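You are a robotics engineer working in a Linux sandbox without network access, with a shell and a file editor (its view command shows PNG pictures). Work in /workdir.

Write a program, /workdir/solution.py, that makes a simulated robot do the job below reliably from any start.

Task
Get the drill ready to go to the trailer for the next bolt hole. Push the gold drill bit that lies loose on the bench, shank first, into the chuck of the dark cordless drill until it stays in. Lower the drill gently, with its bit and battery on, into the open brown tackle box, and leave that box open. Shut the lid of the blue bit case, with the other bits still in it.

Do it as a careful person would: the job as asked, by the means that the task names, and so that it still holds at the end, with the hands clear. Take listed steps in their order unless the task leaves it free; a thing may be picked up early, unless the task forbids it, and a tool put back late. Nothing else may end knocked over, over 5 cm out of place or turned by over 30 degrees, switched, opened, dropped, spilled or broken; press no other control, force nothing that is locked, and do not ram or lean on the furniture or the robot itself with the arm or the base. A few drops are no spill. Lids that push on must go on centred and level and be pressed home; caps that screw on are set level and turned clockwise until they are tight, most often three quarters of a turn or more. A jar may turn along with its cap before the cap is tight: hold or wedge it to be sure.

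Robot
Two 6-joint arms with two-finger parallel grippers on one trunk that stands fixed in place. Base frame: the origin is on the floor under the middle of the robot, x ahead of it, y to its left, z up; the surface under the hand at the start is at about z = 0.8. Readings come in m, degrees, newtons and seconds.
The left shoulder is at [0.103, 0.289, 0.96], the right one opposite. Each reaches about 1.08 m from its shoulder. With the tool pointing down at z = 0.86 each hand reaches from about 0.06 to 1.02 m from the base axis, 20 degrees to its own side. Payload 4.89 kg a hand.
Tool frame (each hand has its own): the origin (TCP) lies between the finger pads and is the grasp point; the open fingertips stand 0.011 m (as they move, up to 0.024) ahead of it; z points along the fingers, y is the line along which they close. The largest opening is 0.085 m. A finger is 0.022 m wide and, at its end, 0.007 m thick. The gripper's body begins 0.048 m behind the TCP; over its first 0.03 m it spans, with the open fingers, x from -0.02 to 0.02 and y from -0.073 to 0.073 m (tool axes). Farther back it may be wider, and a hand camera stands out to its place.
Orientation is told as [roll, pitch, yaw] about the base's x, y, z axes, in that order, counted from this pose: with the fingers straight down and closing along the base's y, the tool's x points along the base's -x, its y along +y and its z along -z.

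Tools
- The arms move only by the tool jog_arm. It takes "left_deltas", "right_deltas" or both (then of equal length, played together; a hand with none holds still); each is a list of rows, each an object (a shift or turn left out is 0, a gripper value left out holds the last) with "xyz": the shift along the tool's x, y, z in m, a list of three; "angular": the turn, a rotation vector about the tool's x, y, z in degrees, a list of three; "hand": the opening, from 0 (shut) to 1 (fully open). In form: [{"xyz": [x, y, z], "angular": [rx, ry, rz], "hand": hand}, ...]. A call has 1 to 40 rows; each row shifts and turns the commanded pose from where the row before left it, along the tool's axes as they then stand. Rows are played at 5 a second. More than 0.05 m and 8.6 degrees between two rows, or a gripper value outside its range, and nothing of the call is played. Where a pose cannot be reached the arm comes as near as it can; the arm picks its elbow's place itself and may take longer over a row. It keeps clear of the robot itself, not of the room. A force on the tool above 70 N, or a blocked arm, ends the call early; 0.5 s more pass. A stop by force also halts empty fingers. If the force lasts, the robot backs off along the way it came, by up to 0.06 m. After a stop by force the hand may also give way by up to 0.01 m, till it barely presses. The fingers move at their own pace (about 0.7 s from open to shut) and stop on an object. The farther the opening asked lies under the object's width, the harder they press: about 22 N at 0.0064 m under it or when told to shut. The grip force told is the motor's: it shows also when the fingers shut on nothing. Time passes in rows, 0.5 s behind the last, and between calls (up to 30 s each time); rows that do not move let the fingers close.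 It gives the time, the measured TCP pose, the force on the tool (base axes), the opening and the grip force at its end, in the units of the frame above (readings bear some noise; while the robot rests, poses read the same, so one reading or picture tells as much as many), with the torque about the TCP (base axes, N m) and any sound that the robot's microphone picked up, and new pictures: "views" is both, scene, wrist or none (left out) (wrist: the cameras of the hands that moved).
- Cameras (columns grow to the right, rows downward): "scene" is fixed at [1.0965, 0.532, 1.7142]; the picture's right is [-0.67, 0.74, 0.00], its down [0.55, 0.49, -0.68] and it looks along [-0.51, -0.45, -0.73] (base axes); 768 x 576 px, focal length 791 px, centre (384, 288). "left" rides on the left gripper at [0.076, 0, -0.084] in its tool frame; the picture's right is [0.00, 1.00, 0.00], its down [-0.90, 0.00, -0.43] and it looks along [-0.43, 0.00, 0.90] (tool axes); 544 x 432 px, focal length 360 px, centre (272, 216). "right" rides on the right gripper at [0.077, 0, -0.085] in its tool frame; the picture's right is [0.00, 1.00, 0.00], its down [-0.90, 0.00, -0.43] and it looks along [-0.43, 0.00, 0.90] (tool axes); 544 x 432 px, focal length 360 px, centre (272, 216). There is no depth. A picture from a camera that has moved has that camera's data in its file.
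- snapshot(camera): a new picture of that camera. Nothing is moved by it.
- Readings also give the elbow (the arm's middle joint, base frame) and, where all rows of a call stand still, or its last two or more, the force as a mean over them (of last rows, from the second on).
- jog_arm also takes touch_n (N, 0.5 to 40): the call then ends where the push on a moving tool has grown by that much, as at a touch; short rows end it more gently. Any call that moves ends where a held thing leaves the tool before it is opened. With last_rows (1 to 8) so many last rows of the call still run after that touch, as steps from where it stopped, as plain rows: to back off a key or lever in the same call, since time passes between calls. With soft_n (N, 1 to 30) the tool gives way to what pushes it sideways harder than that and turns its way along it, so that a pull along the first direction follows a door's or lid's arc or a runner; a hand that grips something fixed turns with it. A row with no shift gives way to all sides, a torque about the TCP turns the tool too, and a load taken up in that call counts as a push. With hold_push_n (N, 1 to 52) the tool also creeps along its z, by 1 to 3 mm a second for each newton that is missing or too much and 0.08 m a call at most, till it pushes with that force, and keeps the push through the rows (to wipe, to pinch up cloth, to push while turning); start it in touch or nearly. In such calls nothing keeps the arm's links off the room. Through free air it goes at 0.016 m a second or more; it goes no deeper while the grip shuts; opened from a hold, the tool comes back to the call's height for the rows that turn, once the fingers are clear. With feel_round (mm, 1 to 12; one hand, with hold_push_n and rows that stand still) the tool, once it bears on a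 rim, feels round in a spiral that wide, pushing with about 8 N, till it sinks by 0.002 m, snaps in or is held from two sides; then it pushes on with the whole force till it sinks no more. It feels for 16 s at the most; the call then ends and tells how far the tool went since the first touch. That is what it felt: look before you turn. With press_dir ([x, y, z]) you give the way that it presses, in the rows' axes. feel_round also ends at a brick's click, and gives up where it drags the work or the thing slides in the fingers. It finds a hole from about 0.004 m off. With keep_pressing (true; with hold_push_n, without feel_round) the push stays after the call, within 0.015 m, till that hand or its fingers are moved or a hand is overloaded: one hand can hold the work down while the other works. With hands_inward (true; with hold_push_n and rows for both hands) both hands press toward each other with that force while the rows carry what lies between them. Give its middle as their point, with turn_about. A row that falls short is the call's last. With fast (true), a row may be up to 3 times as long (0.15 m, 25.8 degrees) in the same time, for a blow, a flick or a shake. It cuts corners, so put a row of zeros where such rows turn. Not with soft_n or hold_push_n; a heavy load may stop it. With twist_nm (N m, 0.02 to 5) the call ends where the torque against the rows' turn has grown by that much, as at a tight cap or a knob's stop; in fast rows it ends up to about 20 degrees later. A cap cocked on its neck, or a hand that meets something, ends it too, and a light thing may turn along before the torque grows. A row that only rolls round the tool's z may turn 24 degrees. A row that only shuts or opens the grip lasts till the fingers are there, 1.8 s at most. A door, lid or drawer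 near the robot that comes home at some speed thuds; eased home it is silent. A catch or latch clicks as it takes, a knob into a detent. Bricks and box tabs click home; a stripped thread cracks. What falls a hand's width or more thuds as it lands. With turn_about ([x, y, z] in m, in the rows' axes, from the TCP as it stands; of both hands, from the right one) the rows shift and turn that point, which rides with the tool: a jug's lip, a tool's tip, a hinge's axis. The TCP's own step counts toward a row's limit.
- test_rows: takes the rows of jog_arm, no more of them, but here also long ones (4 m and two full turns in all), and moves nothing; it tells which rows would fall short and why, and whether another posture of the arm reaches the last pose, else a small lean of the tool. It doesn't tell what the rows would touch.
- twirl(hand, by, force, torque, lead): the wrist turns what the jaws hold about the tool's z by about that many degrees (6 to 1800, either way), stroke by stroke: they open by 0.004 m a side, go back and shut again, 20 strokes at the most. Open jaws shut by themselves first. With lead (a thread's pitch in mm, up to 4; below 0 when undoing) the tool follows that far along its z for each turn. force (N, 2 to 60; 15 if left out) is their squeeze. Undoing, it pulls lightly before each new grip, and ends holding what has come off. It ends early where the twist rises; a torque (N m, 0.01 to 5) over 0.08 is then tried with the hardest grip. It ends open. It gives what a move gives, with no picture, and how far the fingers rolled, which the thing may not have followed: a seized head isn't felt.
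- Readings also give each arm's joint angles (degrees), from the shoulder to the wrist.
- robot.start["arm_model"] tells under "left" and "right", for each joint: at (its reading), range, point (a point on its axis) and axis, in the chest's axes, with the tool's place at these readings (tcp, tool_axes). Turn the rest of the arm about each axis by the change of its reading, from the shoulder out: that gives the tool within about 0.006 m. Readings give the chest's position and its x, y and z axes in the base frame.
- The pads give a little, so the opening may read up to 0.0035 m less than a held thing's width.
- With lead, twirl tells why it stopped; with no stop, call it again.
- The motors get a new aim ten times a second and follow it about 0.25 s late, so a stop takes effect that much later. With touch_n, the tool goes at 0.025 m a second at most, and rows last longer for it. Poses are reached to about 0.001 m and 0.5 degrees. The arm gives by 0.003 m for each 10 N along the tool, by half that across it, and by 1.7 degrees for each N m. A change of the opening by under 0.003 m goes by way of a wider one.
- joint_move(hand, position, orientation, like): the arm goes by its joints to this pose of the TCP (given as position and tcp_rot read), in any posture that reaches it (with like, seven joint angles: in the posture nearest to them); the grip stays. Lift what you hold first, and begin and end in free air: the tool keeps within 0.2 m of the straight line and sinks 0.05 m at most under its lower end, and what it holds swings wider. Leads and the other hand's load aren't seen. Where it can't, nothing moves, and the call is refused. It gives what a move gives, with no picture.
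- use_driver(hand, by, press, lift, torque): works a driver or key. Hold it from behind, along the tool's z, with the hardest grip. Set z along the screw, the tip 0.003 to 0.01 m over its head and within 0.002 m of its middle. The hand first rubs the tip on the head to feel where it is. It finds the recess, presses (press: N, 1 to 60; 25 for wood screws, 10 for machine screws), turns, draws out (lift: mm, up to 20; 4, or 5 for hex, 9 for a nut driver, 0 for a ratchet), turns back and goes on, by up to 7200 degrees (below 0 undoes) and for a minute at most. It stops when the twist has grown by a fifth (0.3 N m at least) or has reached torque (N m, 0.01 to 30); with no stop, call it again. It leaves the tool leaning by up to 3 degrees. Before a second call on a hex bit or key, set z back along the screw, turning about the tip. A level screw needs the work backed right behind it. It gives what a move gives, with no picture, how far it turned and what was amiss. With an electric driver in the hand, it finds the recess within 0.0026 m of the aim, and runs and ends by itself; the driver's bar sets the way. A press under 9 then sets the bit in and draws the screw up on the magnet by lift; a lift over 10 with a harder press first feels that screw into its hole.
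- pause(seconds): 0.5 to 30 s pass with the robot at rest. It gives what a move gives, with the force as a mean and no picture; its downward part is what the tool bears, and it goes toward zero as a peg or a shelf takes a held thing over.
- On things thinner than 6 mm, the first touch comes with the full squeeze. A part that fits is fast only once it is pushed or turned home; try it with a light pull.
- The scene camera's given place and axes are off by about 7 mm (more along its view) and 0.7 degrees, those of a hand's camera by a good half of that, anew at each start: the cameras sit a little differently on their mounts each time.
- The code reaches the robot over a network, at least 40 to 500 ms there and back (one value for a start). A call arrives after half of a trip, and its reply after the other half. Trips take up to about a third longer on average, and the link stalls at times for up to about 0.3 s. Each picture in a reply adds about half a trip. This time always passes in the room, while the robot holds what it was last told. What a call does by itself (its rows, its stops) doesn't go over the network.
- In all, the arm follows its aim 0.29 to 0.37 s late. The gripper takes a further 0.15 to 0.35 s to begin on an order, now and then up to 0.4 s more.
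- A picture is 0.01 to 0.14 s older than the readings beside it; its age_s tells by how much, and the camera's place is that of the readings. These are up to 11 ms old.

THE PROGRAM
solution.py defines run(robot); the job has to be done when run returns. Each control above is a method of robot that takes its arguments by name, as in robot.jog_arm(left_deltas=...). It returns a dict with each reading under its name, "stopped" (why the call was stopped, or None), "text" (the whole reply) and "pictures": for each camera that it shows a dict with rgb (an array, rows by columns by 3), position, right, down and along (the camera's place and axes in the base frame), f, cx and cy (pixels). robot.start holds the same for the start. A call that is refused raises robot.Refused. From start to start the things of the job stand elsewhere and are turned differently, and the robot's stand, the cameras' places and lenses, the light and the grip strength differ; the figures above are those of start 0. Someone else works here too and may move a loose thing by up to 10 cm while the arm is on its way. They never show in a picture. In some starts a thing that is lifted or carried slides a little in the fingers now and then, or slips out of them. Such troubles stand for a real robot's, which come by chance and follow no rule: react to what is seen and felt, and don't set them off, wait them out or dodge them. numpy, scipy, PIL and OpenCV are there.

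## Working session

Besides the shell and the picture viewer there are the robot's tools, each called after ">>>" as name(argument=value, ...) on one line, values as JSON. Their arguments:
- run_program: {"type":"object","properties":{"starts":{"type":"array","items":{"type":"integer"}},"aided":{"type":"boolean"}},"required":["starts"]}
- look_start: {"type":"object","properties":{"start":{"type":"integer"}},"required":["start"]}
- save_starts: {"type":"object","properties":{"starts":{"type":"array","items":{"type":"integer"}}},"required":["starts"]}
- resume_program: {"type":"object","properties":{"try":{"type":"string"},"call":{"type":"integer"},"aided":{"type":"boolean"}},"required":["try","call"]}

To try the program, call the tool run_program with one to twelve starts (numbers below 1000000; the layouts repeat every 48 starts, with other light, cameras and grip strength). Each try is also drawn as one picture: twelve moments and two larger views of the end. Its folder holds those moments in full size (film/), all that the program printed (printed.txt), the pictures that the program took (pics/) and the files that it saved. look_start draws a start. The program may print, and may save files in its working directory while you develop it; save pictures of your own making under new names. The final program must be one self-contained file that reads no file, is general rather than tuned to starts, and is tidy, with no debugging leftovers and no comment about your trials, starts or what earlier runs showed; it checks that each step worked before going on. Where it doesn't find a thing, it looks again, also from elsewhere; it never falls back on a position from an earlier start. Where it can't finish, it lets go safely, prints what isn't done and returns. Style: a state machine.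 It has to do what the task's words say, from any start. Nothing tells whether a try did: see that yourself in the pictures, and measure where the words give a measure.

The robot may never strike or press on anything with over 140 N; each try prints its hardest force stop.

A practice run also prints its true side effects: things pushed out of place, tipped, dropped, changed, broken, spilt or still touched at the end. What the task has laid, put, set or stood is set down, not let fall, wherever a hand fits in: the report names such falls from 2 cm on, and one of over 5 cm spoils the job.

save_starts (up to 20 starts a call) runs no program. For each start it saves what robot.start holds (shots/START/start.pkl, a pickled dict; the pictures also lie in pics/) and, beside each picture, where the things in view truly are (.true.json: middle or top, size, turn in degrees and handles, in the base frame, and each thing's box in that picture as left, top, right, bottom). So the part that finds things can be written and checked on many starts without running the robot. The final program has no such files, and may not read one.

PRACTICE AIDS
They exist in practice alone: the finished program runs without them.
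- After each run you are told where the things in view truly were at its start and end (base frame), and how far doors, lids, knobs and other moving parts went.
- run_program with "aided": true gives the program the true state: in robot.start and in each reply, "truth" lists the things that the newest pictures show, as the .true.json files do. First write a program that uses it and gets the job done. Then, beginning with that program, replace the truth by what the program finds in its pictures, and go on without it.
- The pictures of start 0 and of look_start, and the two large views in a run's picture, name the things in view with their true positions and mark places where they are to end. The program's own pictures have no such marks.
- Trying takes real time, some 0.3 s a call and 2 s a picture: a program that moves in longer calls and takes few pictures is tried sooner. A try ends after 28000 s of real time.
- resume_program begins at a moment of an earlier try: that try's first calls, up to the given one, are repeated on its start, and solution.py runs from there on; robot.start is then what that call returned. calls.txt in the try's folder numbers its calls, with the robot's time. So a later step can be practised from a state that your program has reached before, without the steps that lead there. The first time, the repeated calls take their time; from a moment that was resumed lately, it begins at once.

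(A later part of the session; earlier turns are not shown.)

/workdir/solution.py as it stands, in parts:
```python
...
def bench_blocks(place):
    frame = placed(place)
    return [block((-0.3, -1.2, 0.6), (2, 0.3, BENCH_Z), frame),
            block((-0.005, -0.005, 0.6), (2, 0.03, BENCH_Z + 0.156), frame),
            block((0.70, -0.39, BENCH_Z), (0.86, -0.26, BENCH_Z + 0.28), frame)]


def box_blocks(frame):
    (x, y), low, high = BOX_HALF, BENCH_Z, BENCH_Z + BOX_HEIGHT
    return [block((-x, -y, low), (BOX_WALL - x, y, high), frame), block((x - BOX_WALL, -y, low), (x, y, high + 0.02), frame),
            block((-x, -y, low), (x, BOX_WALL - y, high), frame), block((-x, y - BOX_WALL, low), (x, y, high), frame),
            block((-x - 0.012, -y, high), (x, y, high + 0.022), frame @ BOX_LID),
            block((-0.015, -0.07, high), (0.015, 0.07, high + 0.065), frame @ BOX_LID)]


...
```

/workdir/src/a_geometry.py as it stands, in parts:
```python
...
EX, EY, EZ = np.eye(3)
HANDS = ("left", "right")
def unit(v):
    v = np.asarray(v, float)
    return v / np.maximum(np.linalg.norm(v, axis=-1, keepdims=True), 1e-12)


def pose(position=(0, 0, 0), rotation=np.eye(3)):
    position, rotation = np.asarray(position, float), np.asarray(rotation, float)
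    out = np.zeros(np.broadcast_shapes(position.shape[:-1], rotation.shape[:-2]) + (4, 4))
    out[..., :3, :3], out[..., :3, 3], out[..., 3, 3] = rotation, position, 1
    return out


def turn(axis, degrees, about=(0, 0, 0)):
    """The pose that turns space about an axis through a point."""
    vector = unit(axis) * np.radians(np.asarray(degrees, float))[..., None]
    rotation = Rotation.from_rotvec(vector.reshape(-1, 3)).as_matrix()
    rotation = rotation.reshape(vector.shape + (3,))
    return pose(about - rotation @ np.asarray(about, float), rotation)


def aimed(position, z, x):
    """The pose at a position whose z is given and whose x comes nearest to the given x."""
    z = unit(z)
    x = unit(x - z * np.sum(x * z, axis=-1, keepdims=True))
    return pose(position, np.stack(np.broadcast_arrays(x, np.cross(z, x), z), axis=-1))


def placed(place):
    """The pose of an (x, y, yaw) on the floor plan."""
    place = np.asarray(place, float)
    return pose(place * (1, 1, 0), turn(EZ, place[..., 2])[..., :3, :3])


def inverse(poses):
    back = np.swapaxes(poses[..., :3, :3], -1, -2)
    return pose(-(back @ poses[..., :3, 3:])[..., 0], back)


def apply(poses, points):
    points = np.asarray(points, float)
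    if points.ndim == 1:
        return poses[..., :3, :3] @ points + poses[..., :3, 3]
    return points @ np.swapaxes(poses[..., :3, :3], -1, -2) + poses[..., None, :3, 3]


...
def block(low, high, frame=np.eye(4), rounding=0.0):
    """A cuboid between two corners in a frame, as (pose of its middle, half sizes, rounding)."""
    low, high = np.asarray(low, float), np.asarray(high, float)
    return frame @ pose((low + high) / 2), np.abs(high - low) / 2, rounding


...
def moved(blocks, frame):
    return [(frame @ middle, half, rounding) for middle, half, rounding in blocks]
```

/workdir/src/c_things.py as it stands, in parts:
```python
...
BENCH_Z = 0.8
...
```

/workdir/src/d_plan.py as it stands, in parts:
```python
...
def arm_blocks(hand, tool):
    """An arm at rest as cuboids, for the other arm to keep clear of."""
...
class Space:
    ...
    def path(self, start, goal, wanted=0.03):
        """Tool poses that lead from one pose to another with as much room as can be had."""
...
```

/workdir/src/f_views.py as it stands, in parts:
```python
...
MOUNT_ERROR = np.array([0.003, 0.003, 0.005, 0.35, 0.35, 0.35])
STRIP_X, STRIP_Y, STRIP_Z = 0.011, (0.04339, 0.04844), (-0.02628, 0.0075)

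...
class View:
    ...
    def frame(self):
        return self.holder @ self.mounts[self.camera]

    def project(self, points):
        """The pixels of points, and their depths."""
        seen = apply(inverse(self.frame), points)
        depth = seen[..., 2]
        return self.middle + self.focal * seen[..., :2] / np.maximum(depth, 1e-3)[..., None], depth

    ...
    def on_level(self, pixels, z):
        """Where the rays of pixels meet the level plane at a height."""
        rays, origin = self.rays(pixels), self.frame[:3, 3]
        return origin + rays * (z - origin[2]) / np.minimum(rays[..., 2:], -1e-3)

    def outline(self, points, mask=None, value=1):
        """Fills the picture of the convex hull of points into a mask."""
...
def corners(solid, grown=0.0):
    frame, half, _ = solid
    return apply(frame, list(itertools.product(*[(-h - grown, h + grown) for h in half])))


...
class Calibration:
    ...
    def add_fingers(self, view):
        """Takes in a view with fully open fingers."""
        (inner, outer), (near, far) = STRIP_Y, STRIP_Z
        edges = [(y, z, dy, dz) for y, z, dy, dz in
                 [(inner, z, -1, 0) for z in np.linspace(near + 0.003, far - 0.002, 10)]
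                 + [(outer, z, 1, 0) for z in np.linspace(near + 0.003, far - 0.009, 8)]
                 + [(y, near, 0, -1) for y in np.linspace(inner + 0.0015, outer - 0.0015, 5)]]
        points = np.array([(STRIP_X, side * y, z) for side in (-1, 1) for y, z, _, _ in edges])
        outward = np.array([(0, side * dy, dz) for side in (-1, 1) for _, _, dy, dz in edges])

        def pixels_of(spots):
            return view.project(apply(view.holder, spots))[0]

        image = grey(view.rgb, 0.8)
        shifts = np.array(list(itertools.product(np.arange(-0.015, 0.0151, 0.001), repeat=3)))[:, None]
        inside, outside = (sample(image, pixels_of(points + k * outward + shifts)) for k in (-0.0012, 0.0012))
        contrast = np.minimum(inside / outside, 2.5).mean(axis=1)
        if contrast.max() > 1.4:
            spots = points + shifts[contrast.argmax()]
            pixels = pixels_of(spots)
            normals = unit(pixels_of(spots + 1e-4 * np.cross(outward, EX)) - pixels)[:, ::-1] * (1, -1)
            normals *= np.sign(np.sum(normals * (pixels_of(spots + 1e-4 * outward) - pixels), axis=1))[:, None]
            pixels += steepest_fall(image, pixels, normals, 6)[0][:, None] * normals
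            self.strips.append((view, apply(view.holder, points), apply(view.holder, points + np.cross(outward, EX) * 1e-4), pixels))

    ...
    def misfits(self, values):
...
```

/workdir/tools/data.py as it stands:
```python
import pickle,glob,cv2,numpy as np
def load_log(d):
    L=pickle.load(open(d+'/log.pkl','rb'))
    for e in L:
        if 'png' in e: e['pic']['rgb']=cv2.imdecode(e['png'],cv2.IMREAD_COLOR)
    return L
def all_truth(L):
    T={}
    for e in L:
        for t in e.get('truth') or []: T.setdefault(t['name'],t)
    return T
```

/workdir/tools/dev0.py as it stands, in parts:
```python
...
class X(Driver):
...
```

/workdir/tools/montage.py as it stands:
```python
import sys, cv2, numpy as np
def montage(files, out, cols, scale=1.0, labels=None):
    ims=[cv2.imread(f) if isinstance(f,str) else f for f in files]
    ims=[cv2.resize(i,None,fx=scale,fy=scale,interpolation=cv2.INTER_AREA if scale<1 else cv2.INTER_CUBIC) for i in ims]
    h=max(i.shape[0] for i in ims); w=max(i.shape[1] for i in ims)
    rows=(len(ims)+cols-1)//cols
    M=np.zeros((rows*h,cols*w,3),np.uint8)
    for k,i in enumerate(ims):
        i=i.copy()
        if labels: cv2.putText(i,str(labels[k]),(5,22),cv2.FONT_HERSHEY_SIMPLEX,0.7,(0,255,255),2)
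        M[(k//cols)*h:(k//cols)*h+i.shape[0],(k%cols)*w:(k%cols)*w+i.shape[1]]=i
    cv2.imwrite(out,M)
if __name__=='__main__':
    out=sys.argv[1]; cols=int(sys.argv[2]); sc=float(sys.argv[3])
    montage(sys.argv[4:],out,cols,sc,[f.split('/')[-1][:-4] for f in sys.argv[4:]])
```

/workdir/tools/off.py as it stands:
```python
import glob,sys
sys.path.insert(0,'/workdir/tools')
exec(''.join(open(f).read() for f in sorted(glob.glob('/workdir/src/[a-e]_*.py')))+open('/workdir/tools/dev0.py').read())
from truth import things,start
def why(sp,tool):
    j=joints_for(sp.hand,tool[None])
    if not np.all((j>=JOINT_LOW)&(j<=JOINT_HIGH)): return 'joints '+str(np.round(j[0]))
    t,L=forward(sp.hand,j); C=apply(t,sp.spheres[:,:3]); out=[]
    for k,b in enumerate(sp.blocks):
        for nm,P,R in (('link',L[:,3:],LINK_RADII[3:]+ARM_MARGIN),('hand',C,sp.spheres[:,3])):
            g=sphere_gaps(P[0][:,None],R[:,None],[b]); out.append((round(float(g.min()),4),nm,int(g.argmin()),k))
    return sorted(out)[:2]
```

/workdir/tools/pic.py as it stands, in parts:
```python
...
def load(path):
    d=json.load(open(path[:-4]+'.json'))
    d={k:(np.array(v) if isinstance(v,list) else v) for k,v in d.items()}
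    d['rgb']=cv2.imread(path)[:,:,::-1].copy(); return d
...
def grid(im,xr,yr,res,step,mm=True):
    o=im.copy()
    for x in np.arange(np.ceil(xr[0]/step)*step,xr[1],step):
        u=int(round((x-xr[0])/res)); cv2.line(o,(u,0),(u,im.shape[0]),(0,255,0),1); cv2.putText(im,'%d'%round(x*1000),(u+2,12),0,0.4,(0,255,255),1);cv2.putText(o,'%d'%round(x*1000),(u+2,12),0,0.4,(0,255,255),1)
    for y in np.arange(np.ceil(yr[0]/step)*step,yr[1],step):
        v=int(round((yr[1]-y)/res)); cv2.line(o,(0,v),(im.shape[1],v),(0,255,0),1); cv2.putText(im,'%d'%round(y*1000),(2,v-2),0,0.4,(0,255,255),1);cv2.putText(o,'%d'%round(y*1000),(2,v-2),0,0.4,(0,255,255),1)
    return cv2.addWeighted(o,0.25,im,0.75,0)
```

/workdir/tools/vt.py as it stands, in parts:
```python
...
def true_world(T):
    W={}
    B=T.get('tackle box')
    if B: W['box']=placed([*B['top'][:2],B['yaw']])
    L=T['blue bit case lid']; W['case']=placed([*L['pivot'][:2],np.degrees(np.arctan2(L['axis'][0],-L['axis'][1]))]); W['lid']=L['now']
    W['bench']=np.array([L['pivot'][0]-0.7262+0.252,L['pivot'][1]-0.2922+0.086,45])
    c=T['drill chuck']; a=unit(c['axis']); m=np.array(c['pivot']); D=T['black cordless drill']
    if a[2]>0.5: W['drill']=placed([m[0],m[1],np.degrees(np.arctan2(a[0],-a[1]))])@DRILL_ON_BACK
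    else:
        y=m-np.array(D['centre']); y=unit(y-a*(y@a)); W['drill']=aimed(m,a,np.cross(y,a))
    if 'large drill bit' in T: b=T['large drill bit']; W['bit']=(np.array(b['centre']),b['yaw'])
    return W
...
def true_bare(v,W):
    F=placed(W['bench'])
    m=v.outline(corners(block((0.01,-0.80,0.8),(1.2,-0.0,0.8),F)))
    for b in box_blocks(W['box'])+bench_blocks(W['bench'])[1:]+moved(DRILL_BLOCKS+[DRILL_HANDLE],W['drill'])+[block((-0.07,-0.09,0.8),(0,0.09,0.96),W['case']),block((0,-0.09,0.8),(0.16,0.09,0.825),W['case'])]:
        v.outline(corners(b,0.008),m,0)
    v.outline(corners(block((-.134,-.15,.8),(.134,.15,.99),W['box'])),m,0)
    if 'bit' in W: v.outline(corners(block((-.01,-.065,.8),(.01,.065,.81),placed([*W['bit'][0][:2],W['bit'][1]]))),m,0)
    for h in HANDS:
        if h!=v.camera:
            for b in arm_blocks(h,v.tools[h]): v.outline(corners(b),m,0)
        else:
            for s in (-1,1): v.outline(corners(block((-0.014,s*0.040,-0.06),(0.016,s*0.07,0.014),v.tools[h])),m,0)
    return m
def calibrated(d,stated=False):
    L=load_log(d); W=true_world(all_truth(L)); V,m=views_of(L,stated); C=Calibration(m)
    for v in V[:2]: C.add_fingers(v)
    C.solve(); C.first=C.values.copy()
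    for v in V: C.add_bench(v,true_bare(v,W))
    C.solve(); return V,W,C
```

```bash
cd /workdir; sed -i 's/^CAMERA_MOUNT = .*/CAMERA_MOUNT = aimed((0.0769, 0, -0.08465), (-0.4297, 0, 0.9030), EY)/' src/b_arm.py; cat > tmp/c4.py <<'E'
exec(open('/workdir/tools/vt.py').read())
from scipy.sparse import lil_matrix
Cs=[calibrated(d,True)[2] for d in sorted(glob.glob('/workdir/runs/015_start*'))]
base=[[(v,apply(inverse(v.holder),p),apply(inverse(v.holder),q),px) for v,p,q,px in C.strips] for C in Cs]
def parts(p):
    global BENCH_Z
    dx,dyi,dyo,dz,tilt,dzb,dy=p[:7]*1e-3; BENCH_Z=0.8+dzb; out=[]
    for C,B,x in zip(Cs,base,p[7:].reshape(-1,12)):
        def f(P):
            a=np.abs(P[:,1]); P=P.copy(); P[:,1]+=np.sign(P[:,1])*(dyi+(dyo-dyi)*(a-0.04339)/0.00505+tilt*(P[:,2]+0.01)/0.01)+dy; P[:,0]+=dx; P[:,2]+=dz; return P
        C.strips=[(v,apply(v.holder,f(P)),apply(v.holder,f(Q)),px) for v,P,Q,px in B]
        out.append(C.misfits(x))
    return out
p0=np.concatenate([np.zeros(7)]+[C.values for C in Cs]); n=[len(a) for a in parts(p0)]
J=lil_matrix((sum(n),len(p0))); J[:,:7]=1; o=0
for k,m in enumerate(n): J[o:o+m,7+12*k:19+12*k]=1; o+=m
r=least_squares(lambda p:np.concatenate(parts(p)),p0,jac_sparsity=J,loss='soft_l1',max_nfev=40,tr_options=dict(atol=1e-10,btol=1e-10))
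print(r.x[:7],r.cost,0.5*np.sum(2*(np.sqrt(1+np.concatenate(parts(p0))**2)-1))); parts(r.x)
H=(r.jac.T@r.jac).toarray(); print(np.sqrt(np.diag(np.linalg.inv(H)))[:19])
print((r.x[7:].reshape(-1,6)*MOUNT_ERROR*[1000,1000,1000,1,1,1]).mean(0))
for C in Cs:
    rr=np.concatenate([(a.on_level(p,BENCH_Z)-b.on_level(q,BENCH_Z))[:,:2].ravel() for a,p,b,q in C.matches])*1000
    print('med %.2f 90%% %.2f'%(np.median(abs(rr)),np.percentile(abs(rr),90)),end='; ')
C=Cs[1]
for a,p,b,q in C.matches:
    d=(a.on_level(p,BENCH_Z)-b.on_level(q,BENCH_Z))[:,:2]*1000; print(a.camera,b.camera,len(d),np.median(d,0),np.median(abs(d-np.median(d,0)),0))
E
python3 tmp/c4.py
```

```text
[-0.19  0.91  0.96 -0.78  0.    1.27 -0.77] 790.7476771882962 1018.7057251285191
[1.04 0.7  0.78 1.65 0.01 1.4  0.09 0.05 0.2  0.25 0.05 0.07 0.09 0.05 0.2  0.25 0.05 0.06 0.08]
[-1.24  0.62 -0.67  0.04  0.13 -0.06]
med 0.46 90% 1.13; med 0.33 90% 0.85; med 0.49 90% 1.24; med 0.37 90% 0.96; med 0.33 90% 0.75; med 0.40 90% 0.91; med 0.48 90% 1.19; med 0.35 90% 0.97; med 0.37 90% 1.17; med 0.37 90% 1.13; med 0.29 90% 0.82; med 0.33 90% 0.84; left right 35 [-0.32 -0.25] [0.19 0.31]
left right 30 [ 0.13 -0.16] [0.18 0.15]
left left 22 [0.59 0.07] [0.13 0.17]
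right right 34 [-0.2  -0.17] [0.13 0.2 ]
right left 18 [0.27 0.03] [0.32 0.2 ]
right left 31 [-0.32  0.04] [0.21 0.19]
left right 36 [-0.16 -0.07] [0.2  0.27]
left left 35 [0.16 0.33] [0.13 0.17]
left left 24 [-0.47  0.21] [0.13 0.07]
left right 21 [-0.1   0.14] [0.17 0.12]
left right 35 [-0.63 -0.34] [0.16 0.28]
left left 39 [-0.22 -0.08] [0.34 0.28]
left left 37 [-0.75 -0.06] [0.21 0.24]
left right 29 [-0.57 -0.13] [0.29 0.29]
left left 3 [ 0.75 -0.37] [0.17 1.43]
right right 32 [-0.23 -0.01] [0.2  0.22]
right left 19 [ 0.24 -0.05] [0.14 0.19]
right left 27 [-0.36  0.04] [0.19 0.28]
right right 32 [-0.08 -0.01] [0.26 0.19]
right left 24 [ 0.   -0.03] [0.17 0.25]
right left 31 [0.46 0.1 ] [0.2  0.42]
right right 36 [-0.61  0.13] [0.14 0.37]
right left 37 [-0.3   0.49] [0.28 0.33]
right left 32 [-0.75  0.29] [0.29 0.24]
right right 29 [-0.31  0.09] [0.21 0.35]
right left 36 [-0.49  0.24] [0.2  0.24]
right left 37 [0.17 0.36] [0.16 0.21]
right right 30 [-0.23  0.01] [0.32 0.62]
```

```bash
cd /workdir; sed -i 's/points = np.array(\[(STRIP_X, side \* y, z)/points = np.array([(STRIP_X, side * y + STRIP_ASIDE, z)/; s/^STRIP_X, STRIP_Y, STRIP_Z = 0.011, (0.04339, 0.04844), (-0.02628, 0.0075)/STRIP_X, STRIP_Y, STRIP_Z, STRIP_ASIDE = 0.011, (0.0435, 0.04855), (-0.0262, 0.0075), -0.0007/' src/f_views.py
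sed -i 's/def calibrated(d,stated=False)/def calibrated(d,stated=True)/' tools/vt.py
cat >> tools/vt.py <<'E'
def plane(v,F,xr,yr,res,step=0.02,gain=1.6):
    from pic import grid
    xs=np.arange(xr[0],xr[1],res); ys=np.arange(yr[1],yr[0],-res); X,Y=np.meshgrid(xs,ys)
    uv=v.project(apply(F,np.stack([X,Y,0*X],-1).reshape(-1,3)))[0].reshape(*X.shape,2).astype(np.float32)
    return grid(np.clip(cv2.remap(v.rgb[:,:,::-1].copy(),uv,None,cv2.INTER_CUBIC)*gain,0,255).astype(np.uint8),xr,yr,res,step)
E
cat > tmp/c5.py <<'E'
exec(open('/workdir/tools/vt.py').read())
ims=[]
for s,k in ((53,6),(59,6),(54,3)):
    V,W,C=calibrated(f'runs/015_start{s}')
    ims.append(plane(V[k],W['box']@pose((0,0,0.99)),(-0.16,0.16),(-0.17,0.17),0.0005))
V,W,C=calibrated(f'runs/015_start53')
Lid=W['box']@turn(EY,98,(0.13,0,1.005))
ims.append(plane(V[7],Lid@pose((0,0,1.005)),(-0.16,0.16),(-0.17,0.17),0.0005))
V,W,C=calibrated(f'runs/015_start55')
ims.append(plane(V[5],W['case']@pose((0,0,0.82)),(-0.12,0.2),(-0.17,0.17),0.0005))
ims.append(plane(V[5],placed(W['bench'])@pose((0,0,0.95)),(-0.06,0.26),(-0.17,0.17),0.0005))
montage(ims,'tmp/m.png',3)
E
python3 tmp/c5.py
```

```text
(no output)
```

View /workdir/tmp/m.png

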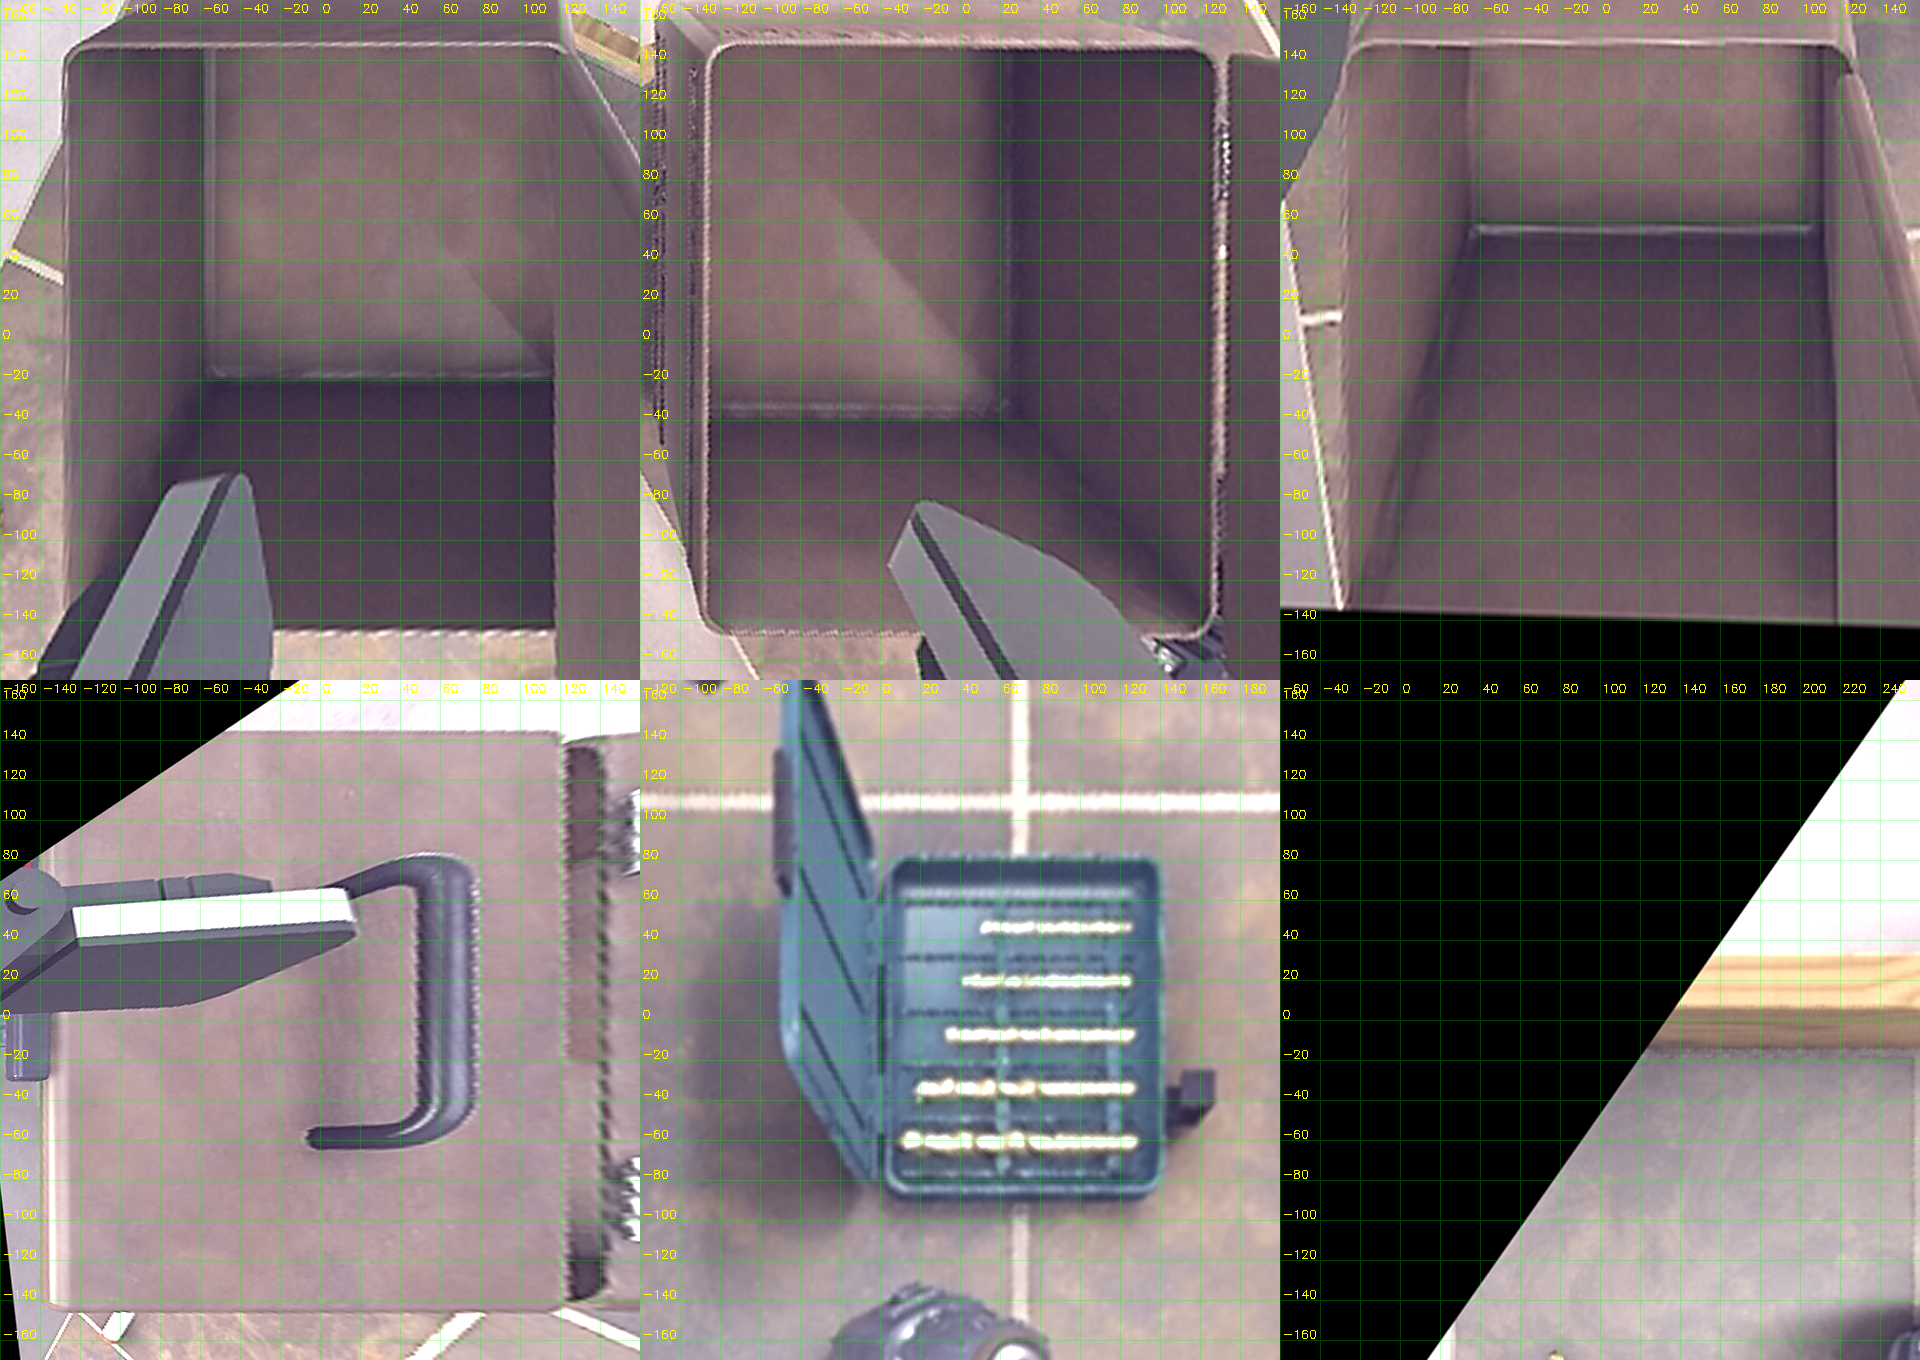

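```bash
cd /workdir; cat > src/c_things.py <<'E'
# ======================================================================================
# The things of the job: their sizes and shapes, each in its own frame. Blocks stand for them
# in planning; hulls (the corners of convex parts) stand for them in pictures.
# ======================================================================================

BENCH_Z = 0.8
BIT_LENGTH, BIT_RADIUS, CHUCK_DEPTH = 0.116, 0.0045, 0.022


def slab(low, high, rounding=0.0, frame=np.eye(4)):
    """The hull of a cuboid whose edges along z are rounded."""
    angles = np.radians(np.add.outer([0, 90, 180, 270], [0, 45, 90] if rounding else [45])).ravel()
    around = np.column_stack([np.cos(angles), np.sin(angles)])
    quarter = np.repeat([(1, 1), (0, 1), (0, 0), (1, 0)], len(around) // 4, axis=0)
    rim = np.where(quarter, np.subtract(high[:2], rounding), np.add(low[:2], rounding)) + rounding * around
    return apply(frame, [(x, y, z) for z in (low[2], high[2]) for x, y in rim])


def spindle(*stations, y=0.0):
    """The hull of a round body along z, from its (z, radius) stations."""
    return np.array([(radius * np.cos(a), y + radius * np.sin(a), z)
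                     for z, radius in stations for a in np.arange(12) * np.pi / 6])


def prism(half_width, *outline):
    """The hull of an outline in (y, z), drawn out to both sides along x."""
    return np.array([(x, y, z) for x in (-half_width, half_width) for y, z in outline])


# The bench's frame lies at the inner foot of its backboard's free end; x runs along that board.
BENCH_TOP = slab((0.0, -0.80, BENCH_Z), (1.3, 0.0, BENCH_Z))
BOARD_HULLS = [slab((0, 0, BENCH_Z), (1.3, 0.025, BENCH_Z + 0.15))]
BENCH_BLOCKS = [block((-0.3, -1.2, 0.6), (2, 0.3, BENCH_Z)),
                block((-0.005, -0.005, 0.6), (2, 0.03, BENCH_Z + 0.155)),
                block((0.70, -0.39, BENCH_Z), (0.86, -0.26, BENCH_Z + 0.28))]

# The box's frame lies under its middle; x points to its hinge.
BOX_X, BOX_Y, BOX_WALL, BOX_FLOOR, BOX_RIM = 0.130, 0.150, 0.004, BENCH_Z + 0.004, BENCH_Z + 0.19
BOX_LID = pose((0.127, 0, BOX_RIM + 0.015)) @ turn(EY, 98)
BOX_HULLS = [slab((-0.129, -0.149, BENCH_Z), (0.129, 0.149, BOX_RIM), 0.018),
             slab((-0.260, -0.147, -0.012), (0.0, 0.147, -0.002), 0.008, BOX_LID)]
BOX_BLOCKS = [block((-BOX_X, -BOX_Y, BENCH_Z), (BOX_WALL - BOX_X, BOX_Y, BOX_RIM)),
              block((BOX_X - BOX_WALL, -BOX_Y, BENCH_Z), (BOX_X + 0.005, BOX_Y, BOX_RIM + 0.015)),
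              block((-BOX_X, -BOX_Y, BENCH_Z), (BOX_X, BOX_WALL - BOX_Y, BOX_RIM)),
              block((-BOX_X, BOX_Y - BOX_WALL, BENCH_Z), (BOX_X, BOX_Y, BOX_RIM)),
              block((-0.282, -BOX_Y, -0.016), (0.004, BOX_Y, 0.004), BOX_LID),
              block((-0.145, -0.072, 0.0), (-0.112, 0.072, 0.048), BOX_LID)]

# The case's frame lies under the middle of its hinge; x points to its front.
CASE_HINGE, CASE_DEPTH, CASE_HALF = np.array([0, 0, BENCH_Z + 0.02]), 0.143, 0.085


def case_lid(angle):
    return pose(CASE_HINGE) @ turn(EY, -angle)


def case_hulls(angle):
    return [slab((0.003, -CASE_HALF, BENCH_Z), (CASE_DEPTH, CASE_HALF, BENCH_Z + 0.02), 0.014),
            slab((0.003, -CASE_HALF, 0.0), (CASE_DEPTH, CASE_HALF, 0.005), 0.010, case_lid(angle))]


def case_blocks(angle):
    return [block((-0.005, -0.088, BENCH_Z), (0.17, 0.088, BENCH_Z + 0.025)),
            block((0.0, -0.088, -0.004), (0.160, 0.088, 0.010), case_lid(angle))]


# The drill's frame lies in the chuck's mouth: z points out of the chuck, y away from the battery.
DRILL_HULLS = [
    spindle((0.0, 0.012), (-0.010, 0.017)),
    spindle((-0.010, 0.018), (-0.018, 0.020), (-0.053, 0.020)),
    spindle((-0.053, 0.023), (-0.080, 0.026)),
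    spindle((-0.080, 0.027), (-0.100, 0.029), (-0.170, 0.028), (-0.181, 0.020), y=0.001),
    slab((-0.017, -0.137, -0.135), (0.017, -0.091, -0.020), 0.016, aimed((0, 0, 0), EY, -EX) @ np.diag([1, 1, 1, 1])),
    prism(0.008, (-0.065, -0.090), (-0.065, -0.072), (-0.030, -0.066), (-0.030, -0.090)),
    prism(0.031, (-0.154, -0.120), (-0.154, -0.045), (-0.134, -0.055), (-0.130, -0.125)),
    prism(0.037, (-0.205, -0.116), (-0.205, 0.001), (-0.180, 0.001), (-0.154, -0.027), (-0.154, -0.116))]
DRILL_BLOCKS = [
    block((-0.016, -0.016, -0.030), (0.016, 0.016, 0.0), rounding=0.008),
    block((-0.021, -0.021, -0.075), (0.021, 0.021, -0.008), rounding=0.015),
    block((-0.027, -0.027, -0.100), (0.027, 0.027, -0.052), rounding=0.015),
    block((-0.029, -0.030, -0.182), (0.029, 0.036, -0.080), rounding=0.015),
    block((-0.014, -0.040, -0.090), (0.014, -0.025, -0.058)),
    block((-0.031, -0.037, -0.106), (0.031, -0.027, -0.092)),
    block((-0.008, -0.066, -0.090), (0.008, -0.040, -0.070)),
    block((-0.031, -0.154, -0.125), (0.031, -0.130, -0.050)),
    block((-0.037, -0.205, -0.116), (0.037, -0.154, -0.027)),
    block((-0.037, -0.205, -0.030), (0.037, -0.180, 0.001)),
    block((-0.037, -0.037, -0.020), (0.037, 0.0, 0.002), pose((0, -0.155, -0.026)) @ turn(EX, -45))]
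DRILL_HANDLE = block((-0.0215, -0.140, -0.137), (0.0215, -0.020, -0.091), rounding=0.010)
DRILL_ON_BACK = pose((0, 0, BENCH_Z + 0.176)) @ turn(EX, 18.9)
DRILL_RESTS = [DRILL_ON_BACK] + [pose((0, 0, BENCH_Z + 0.028)) @ turn(EY, side * 90) @ turn(EZ, -side * 3.3)
                                 for side in (-1, 1)]


E
python3 - <<'E'
import re
s=open('/workdir/src/c_things.py').read()
s=s.replace("slab((-0.017, -0.137, -0.135), (0.017, -0.091, -0.020), 0.016, aimed((0, 0, 0), EY, -EX) @ np.diag([1, 1, 1, 1]))","slab((-0.017, -0.137, 0.020), (0.017, -0.091, 0.135), 0.016, turn(EX, 90))")
open('/workdir/src/c_things.py','w').write(s)
s=open('/workdir/tools/vt.py').read()
s=s.replace("box_blocks(W['box'])+bench_blocks(W['bench'])[1:]","moved(BOX_BLOCKS,W['box'])+moved(BENCH_BLOCKS[1:],placed(W['bench']))").replace("-0.7262+0.252,L['pivot'][1]-0.2922+0.086","-0.7262+0.247,L['pivot'][1]-0.2922+0.091")
s=s.replace("        y=m-np.array(D['centre']); y=unit(y-a*(y@a)); W['drill']=aimed(m,a,np.cross(y,a))","        y=m-np.array(D['centre']); y=unit(y-a*(y@a)); side=np.sign(np.cross(y,a)[2]); R=DRILL_RESTS[1 if side>0 else 2]; W['drill']=placed([m[0],m[1],np.degrees(np.arctan2(a[1],a[0])-np.arctan2(R[1,2],R[0,2]))])@R")
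s+='''
def true_hulls(W):
    return {'box':[apply(W['box'],h) for h in BOX_HULLS],'case':[apply(W['case'],h) for h in case_hulls(W['lid'])],'drill':[apply(W['drill'],h) for h in DRILL_HULLS],'board':[apply(placed(W['bench']),h) for h in BOARD_HULLS]}
def overlay(v,hulls,S=2,centre=None,size=300):
    im=cv2.resize(v.rgb[:,:,::-1],None,fx=S,fy=S,interpolation=cv2.INTER_CUBIC); im=np.clip(im*1.3,0,255).astype(np.uint8)
    for h in hulls:
        uv,d=v.project(h)
        if d.min()>0.02: cv2.polylines(im,[cv2.convexHull(np.round(((uv+0.5)*S-0.5)*8).astype(np.int32))],True,(0,255,0),1,cv2.LINE_AA,3)
    if centre is not None:
        c=v.project(centre)[0]*S; im=cv2.getRectSubPix(im,(size,size),(float(c[0]),float(c[1])))
    return im
'''
open('/workdir/tools/vt.py','w').write(s)
E
cat > tmp/c6.py <<'E'
exec(open('/workdir/tools/vt.py').read())
ims=[]
for s,ks in ((53,(5,4,7)),(76,(5,4,7)),(58,(5,4,6)),(73,(5,2,7))):
    V,W,C=calibrated(f'runs/015_start{s}'); H=true_hulls(W); print(W['drill'][2])
    for k in ks: ims.append(overlay(V[k],H['drill']+H['case']+H['box'],3,apply(W['drill'],(0,-0.09,-0.1)),480))
montage(ims,'tmp/m.png',4)
E
python3 tmp/c6.py
```

```text
[0.   0.32 0.95 0.98]
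[ 1.   -0.06  0.    0.83]
[0.   0.32 0.95 0.98]
[ 1.   -0.06  0.    0.83]
```

View /workdir/tmp/m.png

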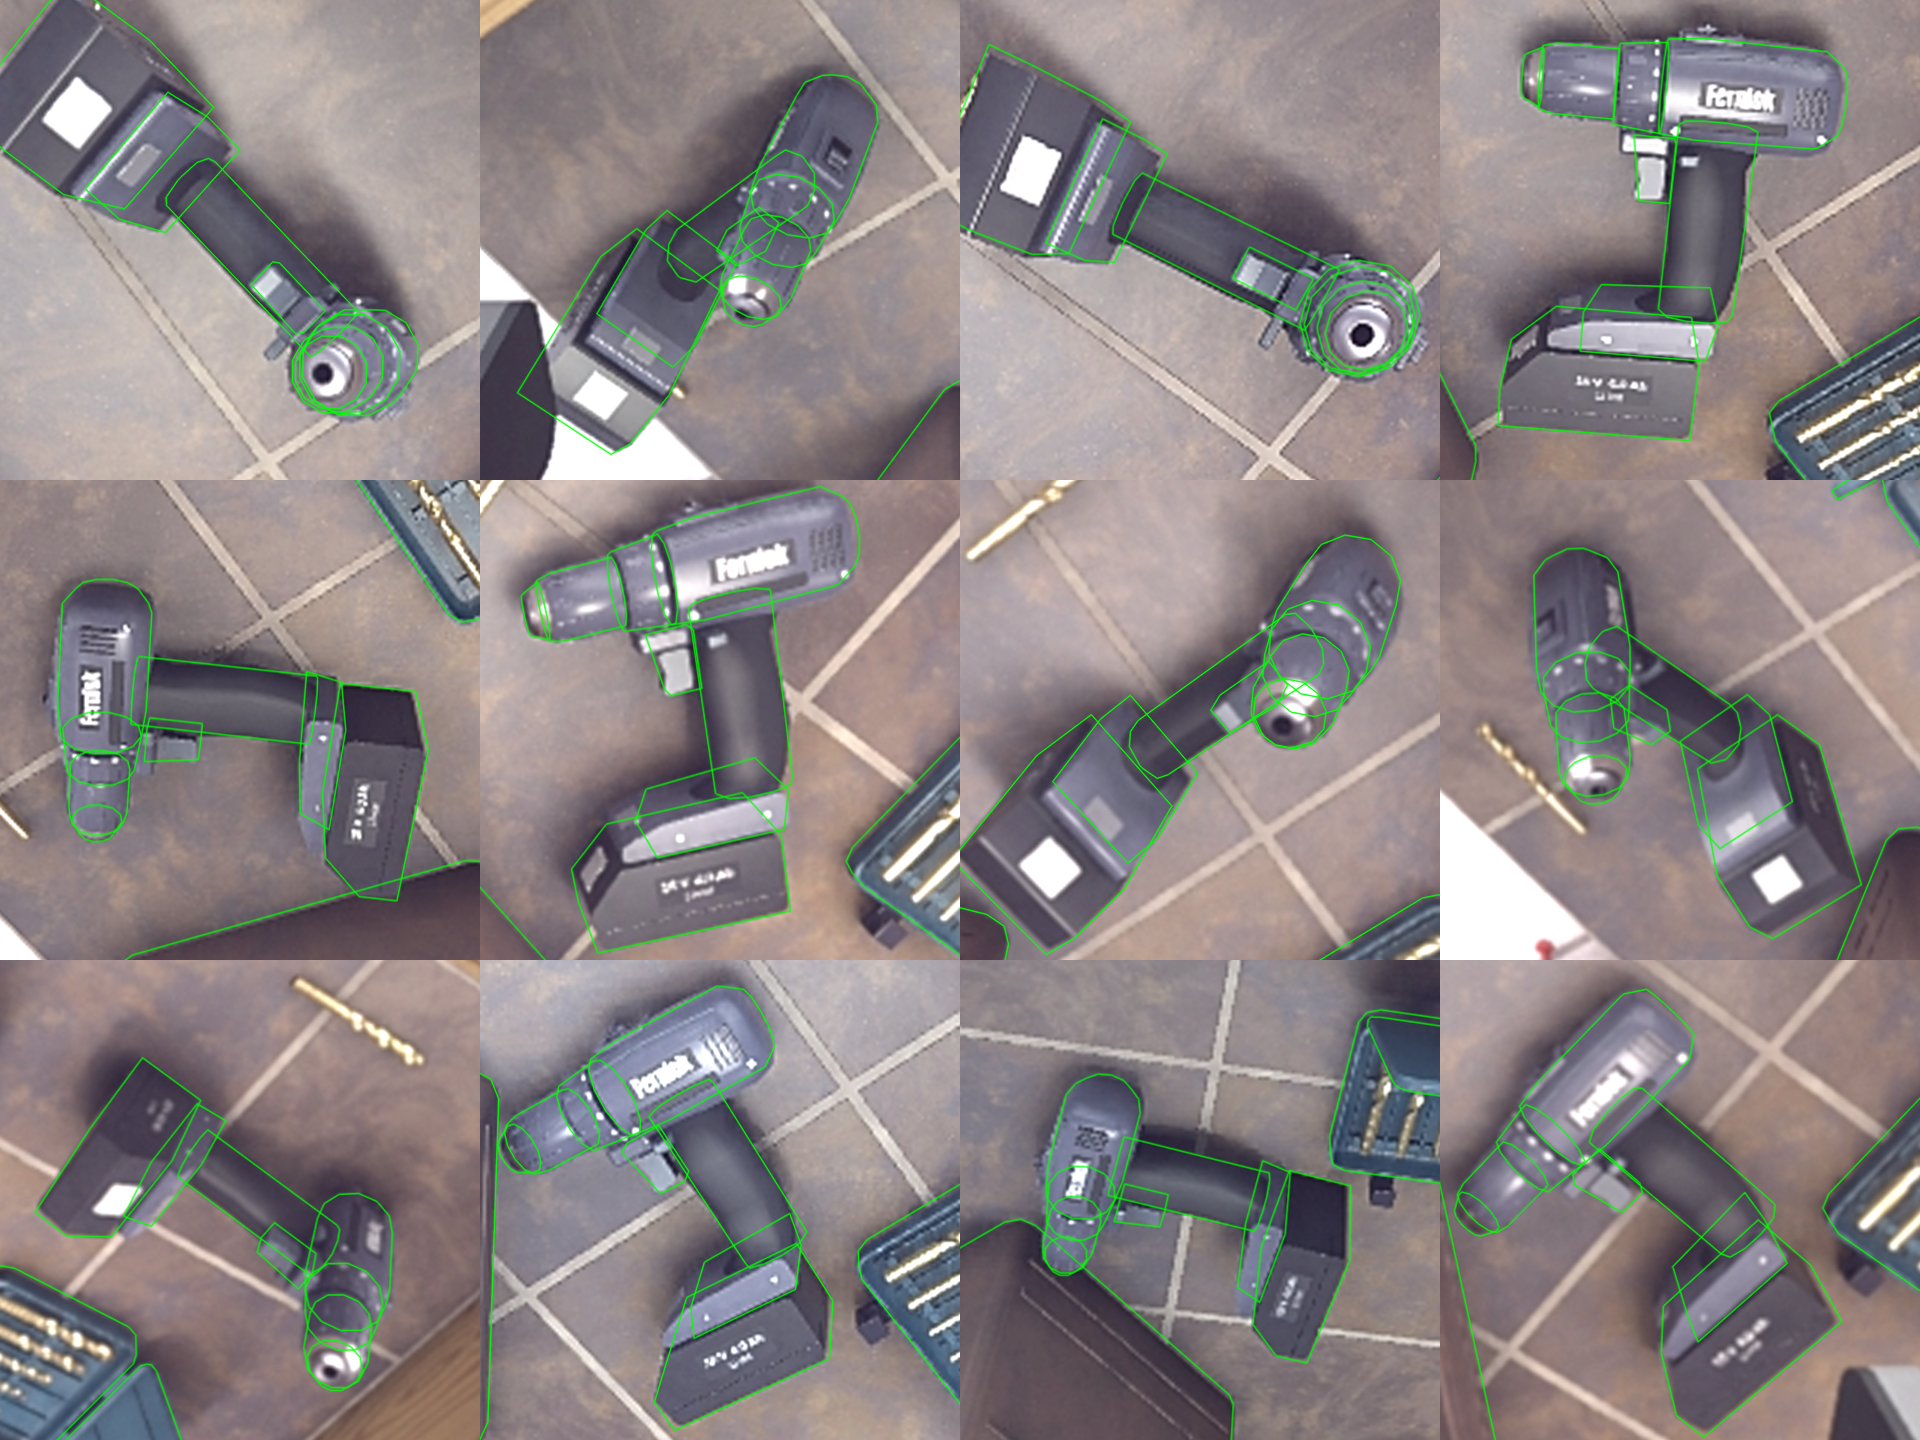

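```bash
cd /workdir; python3 - <<'E'
s=open('/workdir/src/c_things.py').read()
s=s.replace("prism(0.031, (-0.154, -0.120), (-0.154, -0.045), (-0.134, -0.055), (-0.130, -0.125))","prism(0.031, (-0.154, -0.124), (-0.154, -0.024), (-0.143, -0.027), (-0.135, -0.065), (-0.135, -0.124))")
s=s.replace("block((-0.031, -0.154, -0.125), (0.031, -0.130, -0.050)),","block((-0.031, -0.154, -0.125), (0.031, -0.131, -0.055)),\n    block((-0.031, -0.154, -0.055), (0.031, -0.138, -0.024)),")
open('/workdir/src/c_things.py','w').write(s)
E
cat >> tools/vt.py <<'E'
CL=['other','bench','box','case','drill','board']
def labels(v,W):
    m=v.outline(apply(placed(W['bench']),BENCH_TOP)); H=true_hulls(W); o=v.frame[:3,3]
    items=[(np.linalg.norm(h.mean(0)-o)*(1.5 if n=='board' and apply(inverse(placed(W['bench'])),o)[1]<0 else 0.5 if n=='board' else 1),CL.index(n),h) for n in H for h in H[n]]
    items.append((np.linalg.norm(apply(placed(W['bench']),(0.78,-0.32,0.9))-o),9,apply(placed(W['bench']),slab((0.72,-0.38,0.8),(0.84,-0.26,1.06)))))
    for _,k,h in sorted(items,key=lambda a:-a[0]): v.outline(h,m,k)
    for h in HANDS:
        if h!=v.camera:
            for b in arm_blocks(h,v.tools[h]): v.outline(corners(b),m,9)
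        else:
            for s in (-1,1): v.outline(corners(block((-0.014,s*0.040,-0.06),(0.016,s*0.07,0.014),v.tools[h])),m,9)
    k=np.ones((5,5),np.uint8); m[cv2.erode(m,k)!=cv2.dilate(m,k)]=9
    return m
E
cat > tmp/c7.py <<'E'
exec(open('/workdir/tools/vt.py').read())
D=[]
for d in sorted(glob.glob('/workdir/runs/015_start*')):
    V,W,C=calibrated(d)
    for v in V: v.lab=labels(v,W)
    D.append((V,W))
pickle.dump([[(v.camera,v.rgb,v.lab) for v in V] for V,W in D],open('tmp/lab.pkl','wb'))
E
python3 tmp/c7.py; cat > tmp/c8.py <<'E'
import pickle,cv2,numpy as np,sys
sys.path.insert(0,'/workdir/tools'); from montage import montage
np.set_printoptions(precision=3,suppress=True,linewidth=160)
D=pickle.load(open('/workdir/tmp/lab.pkl','rb'))
def feat(rgb):
    l=np.log(cv2.GaussianBlur(rgb.astype(np.float32),(0,0),1.2)+5); return np.dstack([l[...,1],l[...,0]-l[...,1],l[...,2]-l[...,1]])
cols=[(90,90,90),(255,255,255),(0,0,255),(255,255,0),(255,80,80),(0,255,255)]
ims=[np.zeros((600,600,3),np.uint8) for _ in range(3)]; M=[]
rng=np.random.default_rng(0)
for V in D:
  for cam in ('left','right'):
    F=[feat(r) for c,r,l in V if c==cam]; Ls=[l for c,r,l in V if c==cam]
    ref=np.median(np.vstack([f[l==1] for f,l in zip(F,Ls)]),0)
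    M.append([ref]+[np.median(np.vstack([f[l==k] for f,l in zip(F,Ls)]),0)-ref for k in (2,3,4,5)])
    for f,l in zip(F,Ls):
        for k in rng.permutation(6):
            p=f[l==k]
            if len(p)<50 or k==0: continue
            p=p[rng.choice(len(p),60)]-ref
            for im,(a,b) in zip(ims,((p[:,1]*900,p[:,2]*900),(p[:,0]*200,p[:,1]*900),(p[:,0]*200,p[:,2]*900))):
                im[np.clip(300-b,0,599).astype(int),np.clip(300+a,0,599).astype(int)]=cols[k]
print(np.nanmean(M,0),np.nanstd(M,0))
montage(ims,'/workdir/tmp/m.png',3)
E
python3 tmp/c8.py
```

```text
[[ 4.677  0.116  0.002]
 [-0.375  0.074  0.049]
 [-0.199 -0.23   0.148]
 [-0.394 -0.066  0.169]
 [ 0.001  0.085 -0.206]] [[0.093 0.024 0.021]
 [0.084 0.008 0.022]
 [0.055 0.022 0.016]
 [0.111 0.012 0.024]
 [0.208 0.009 0.037]]
```

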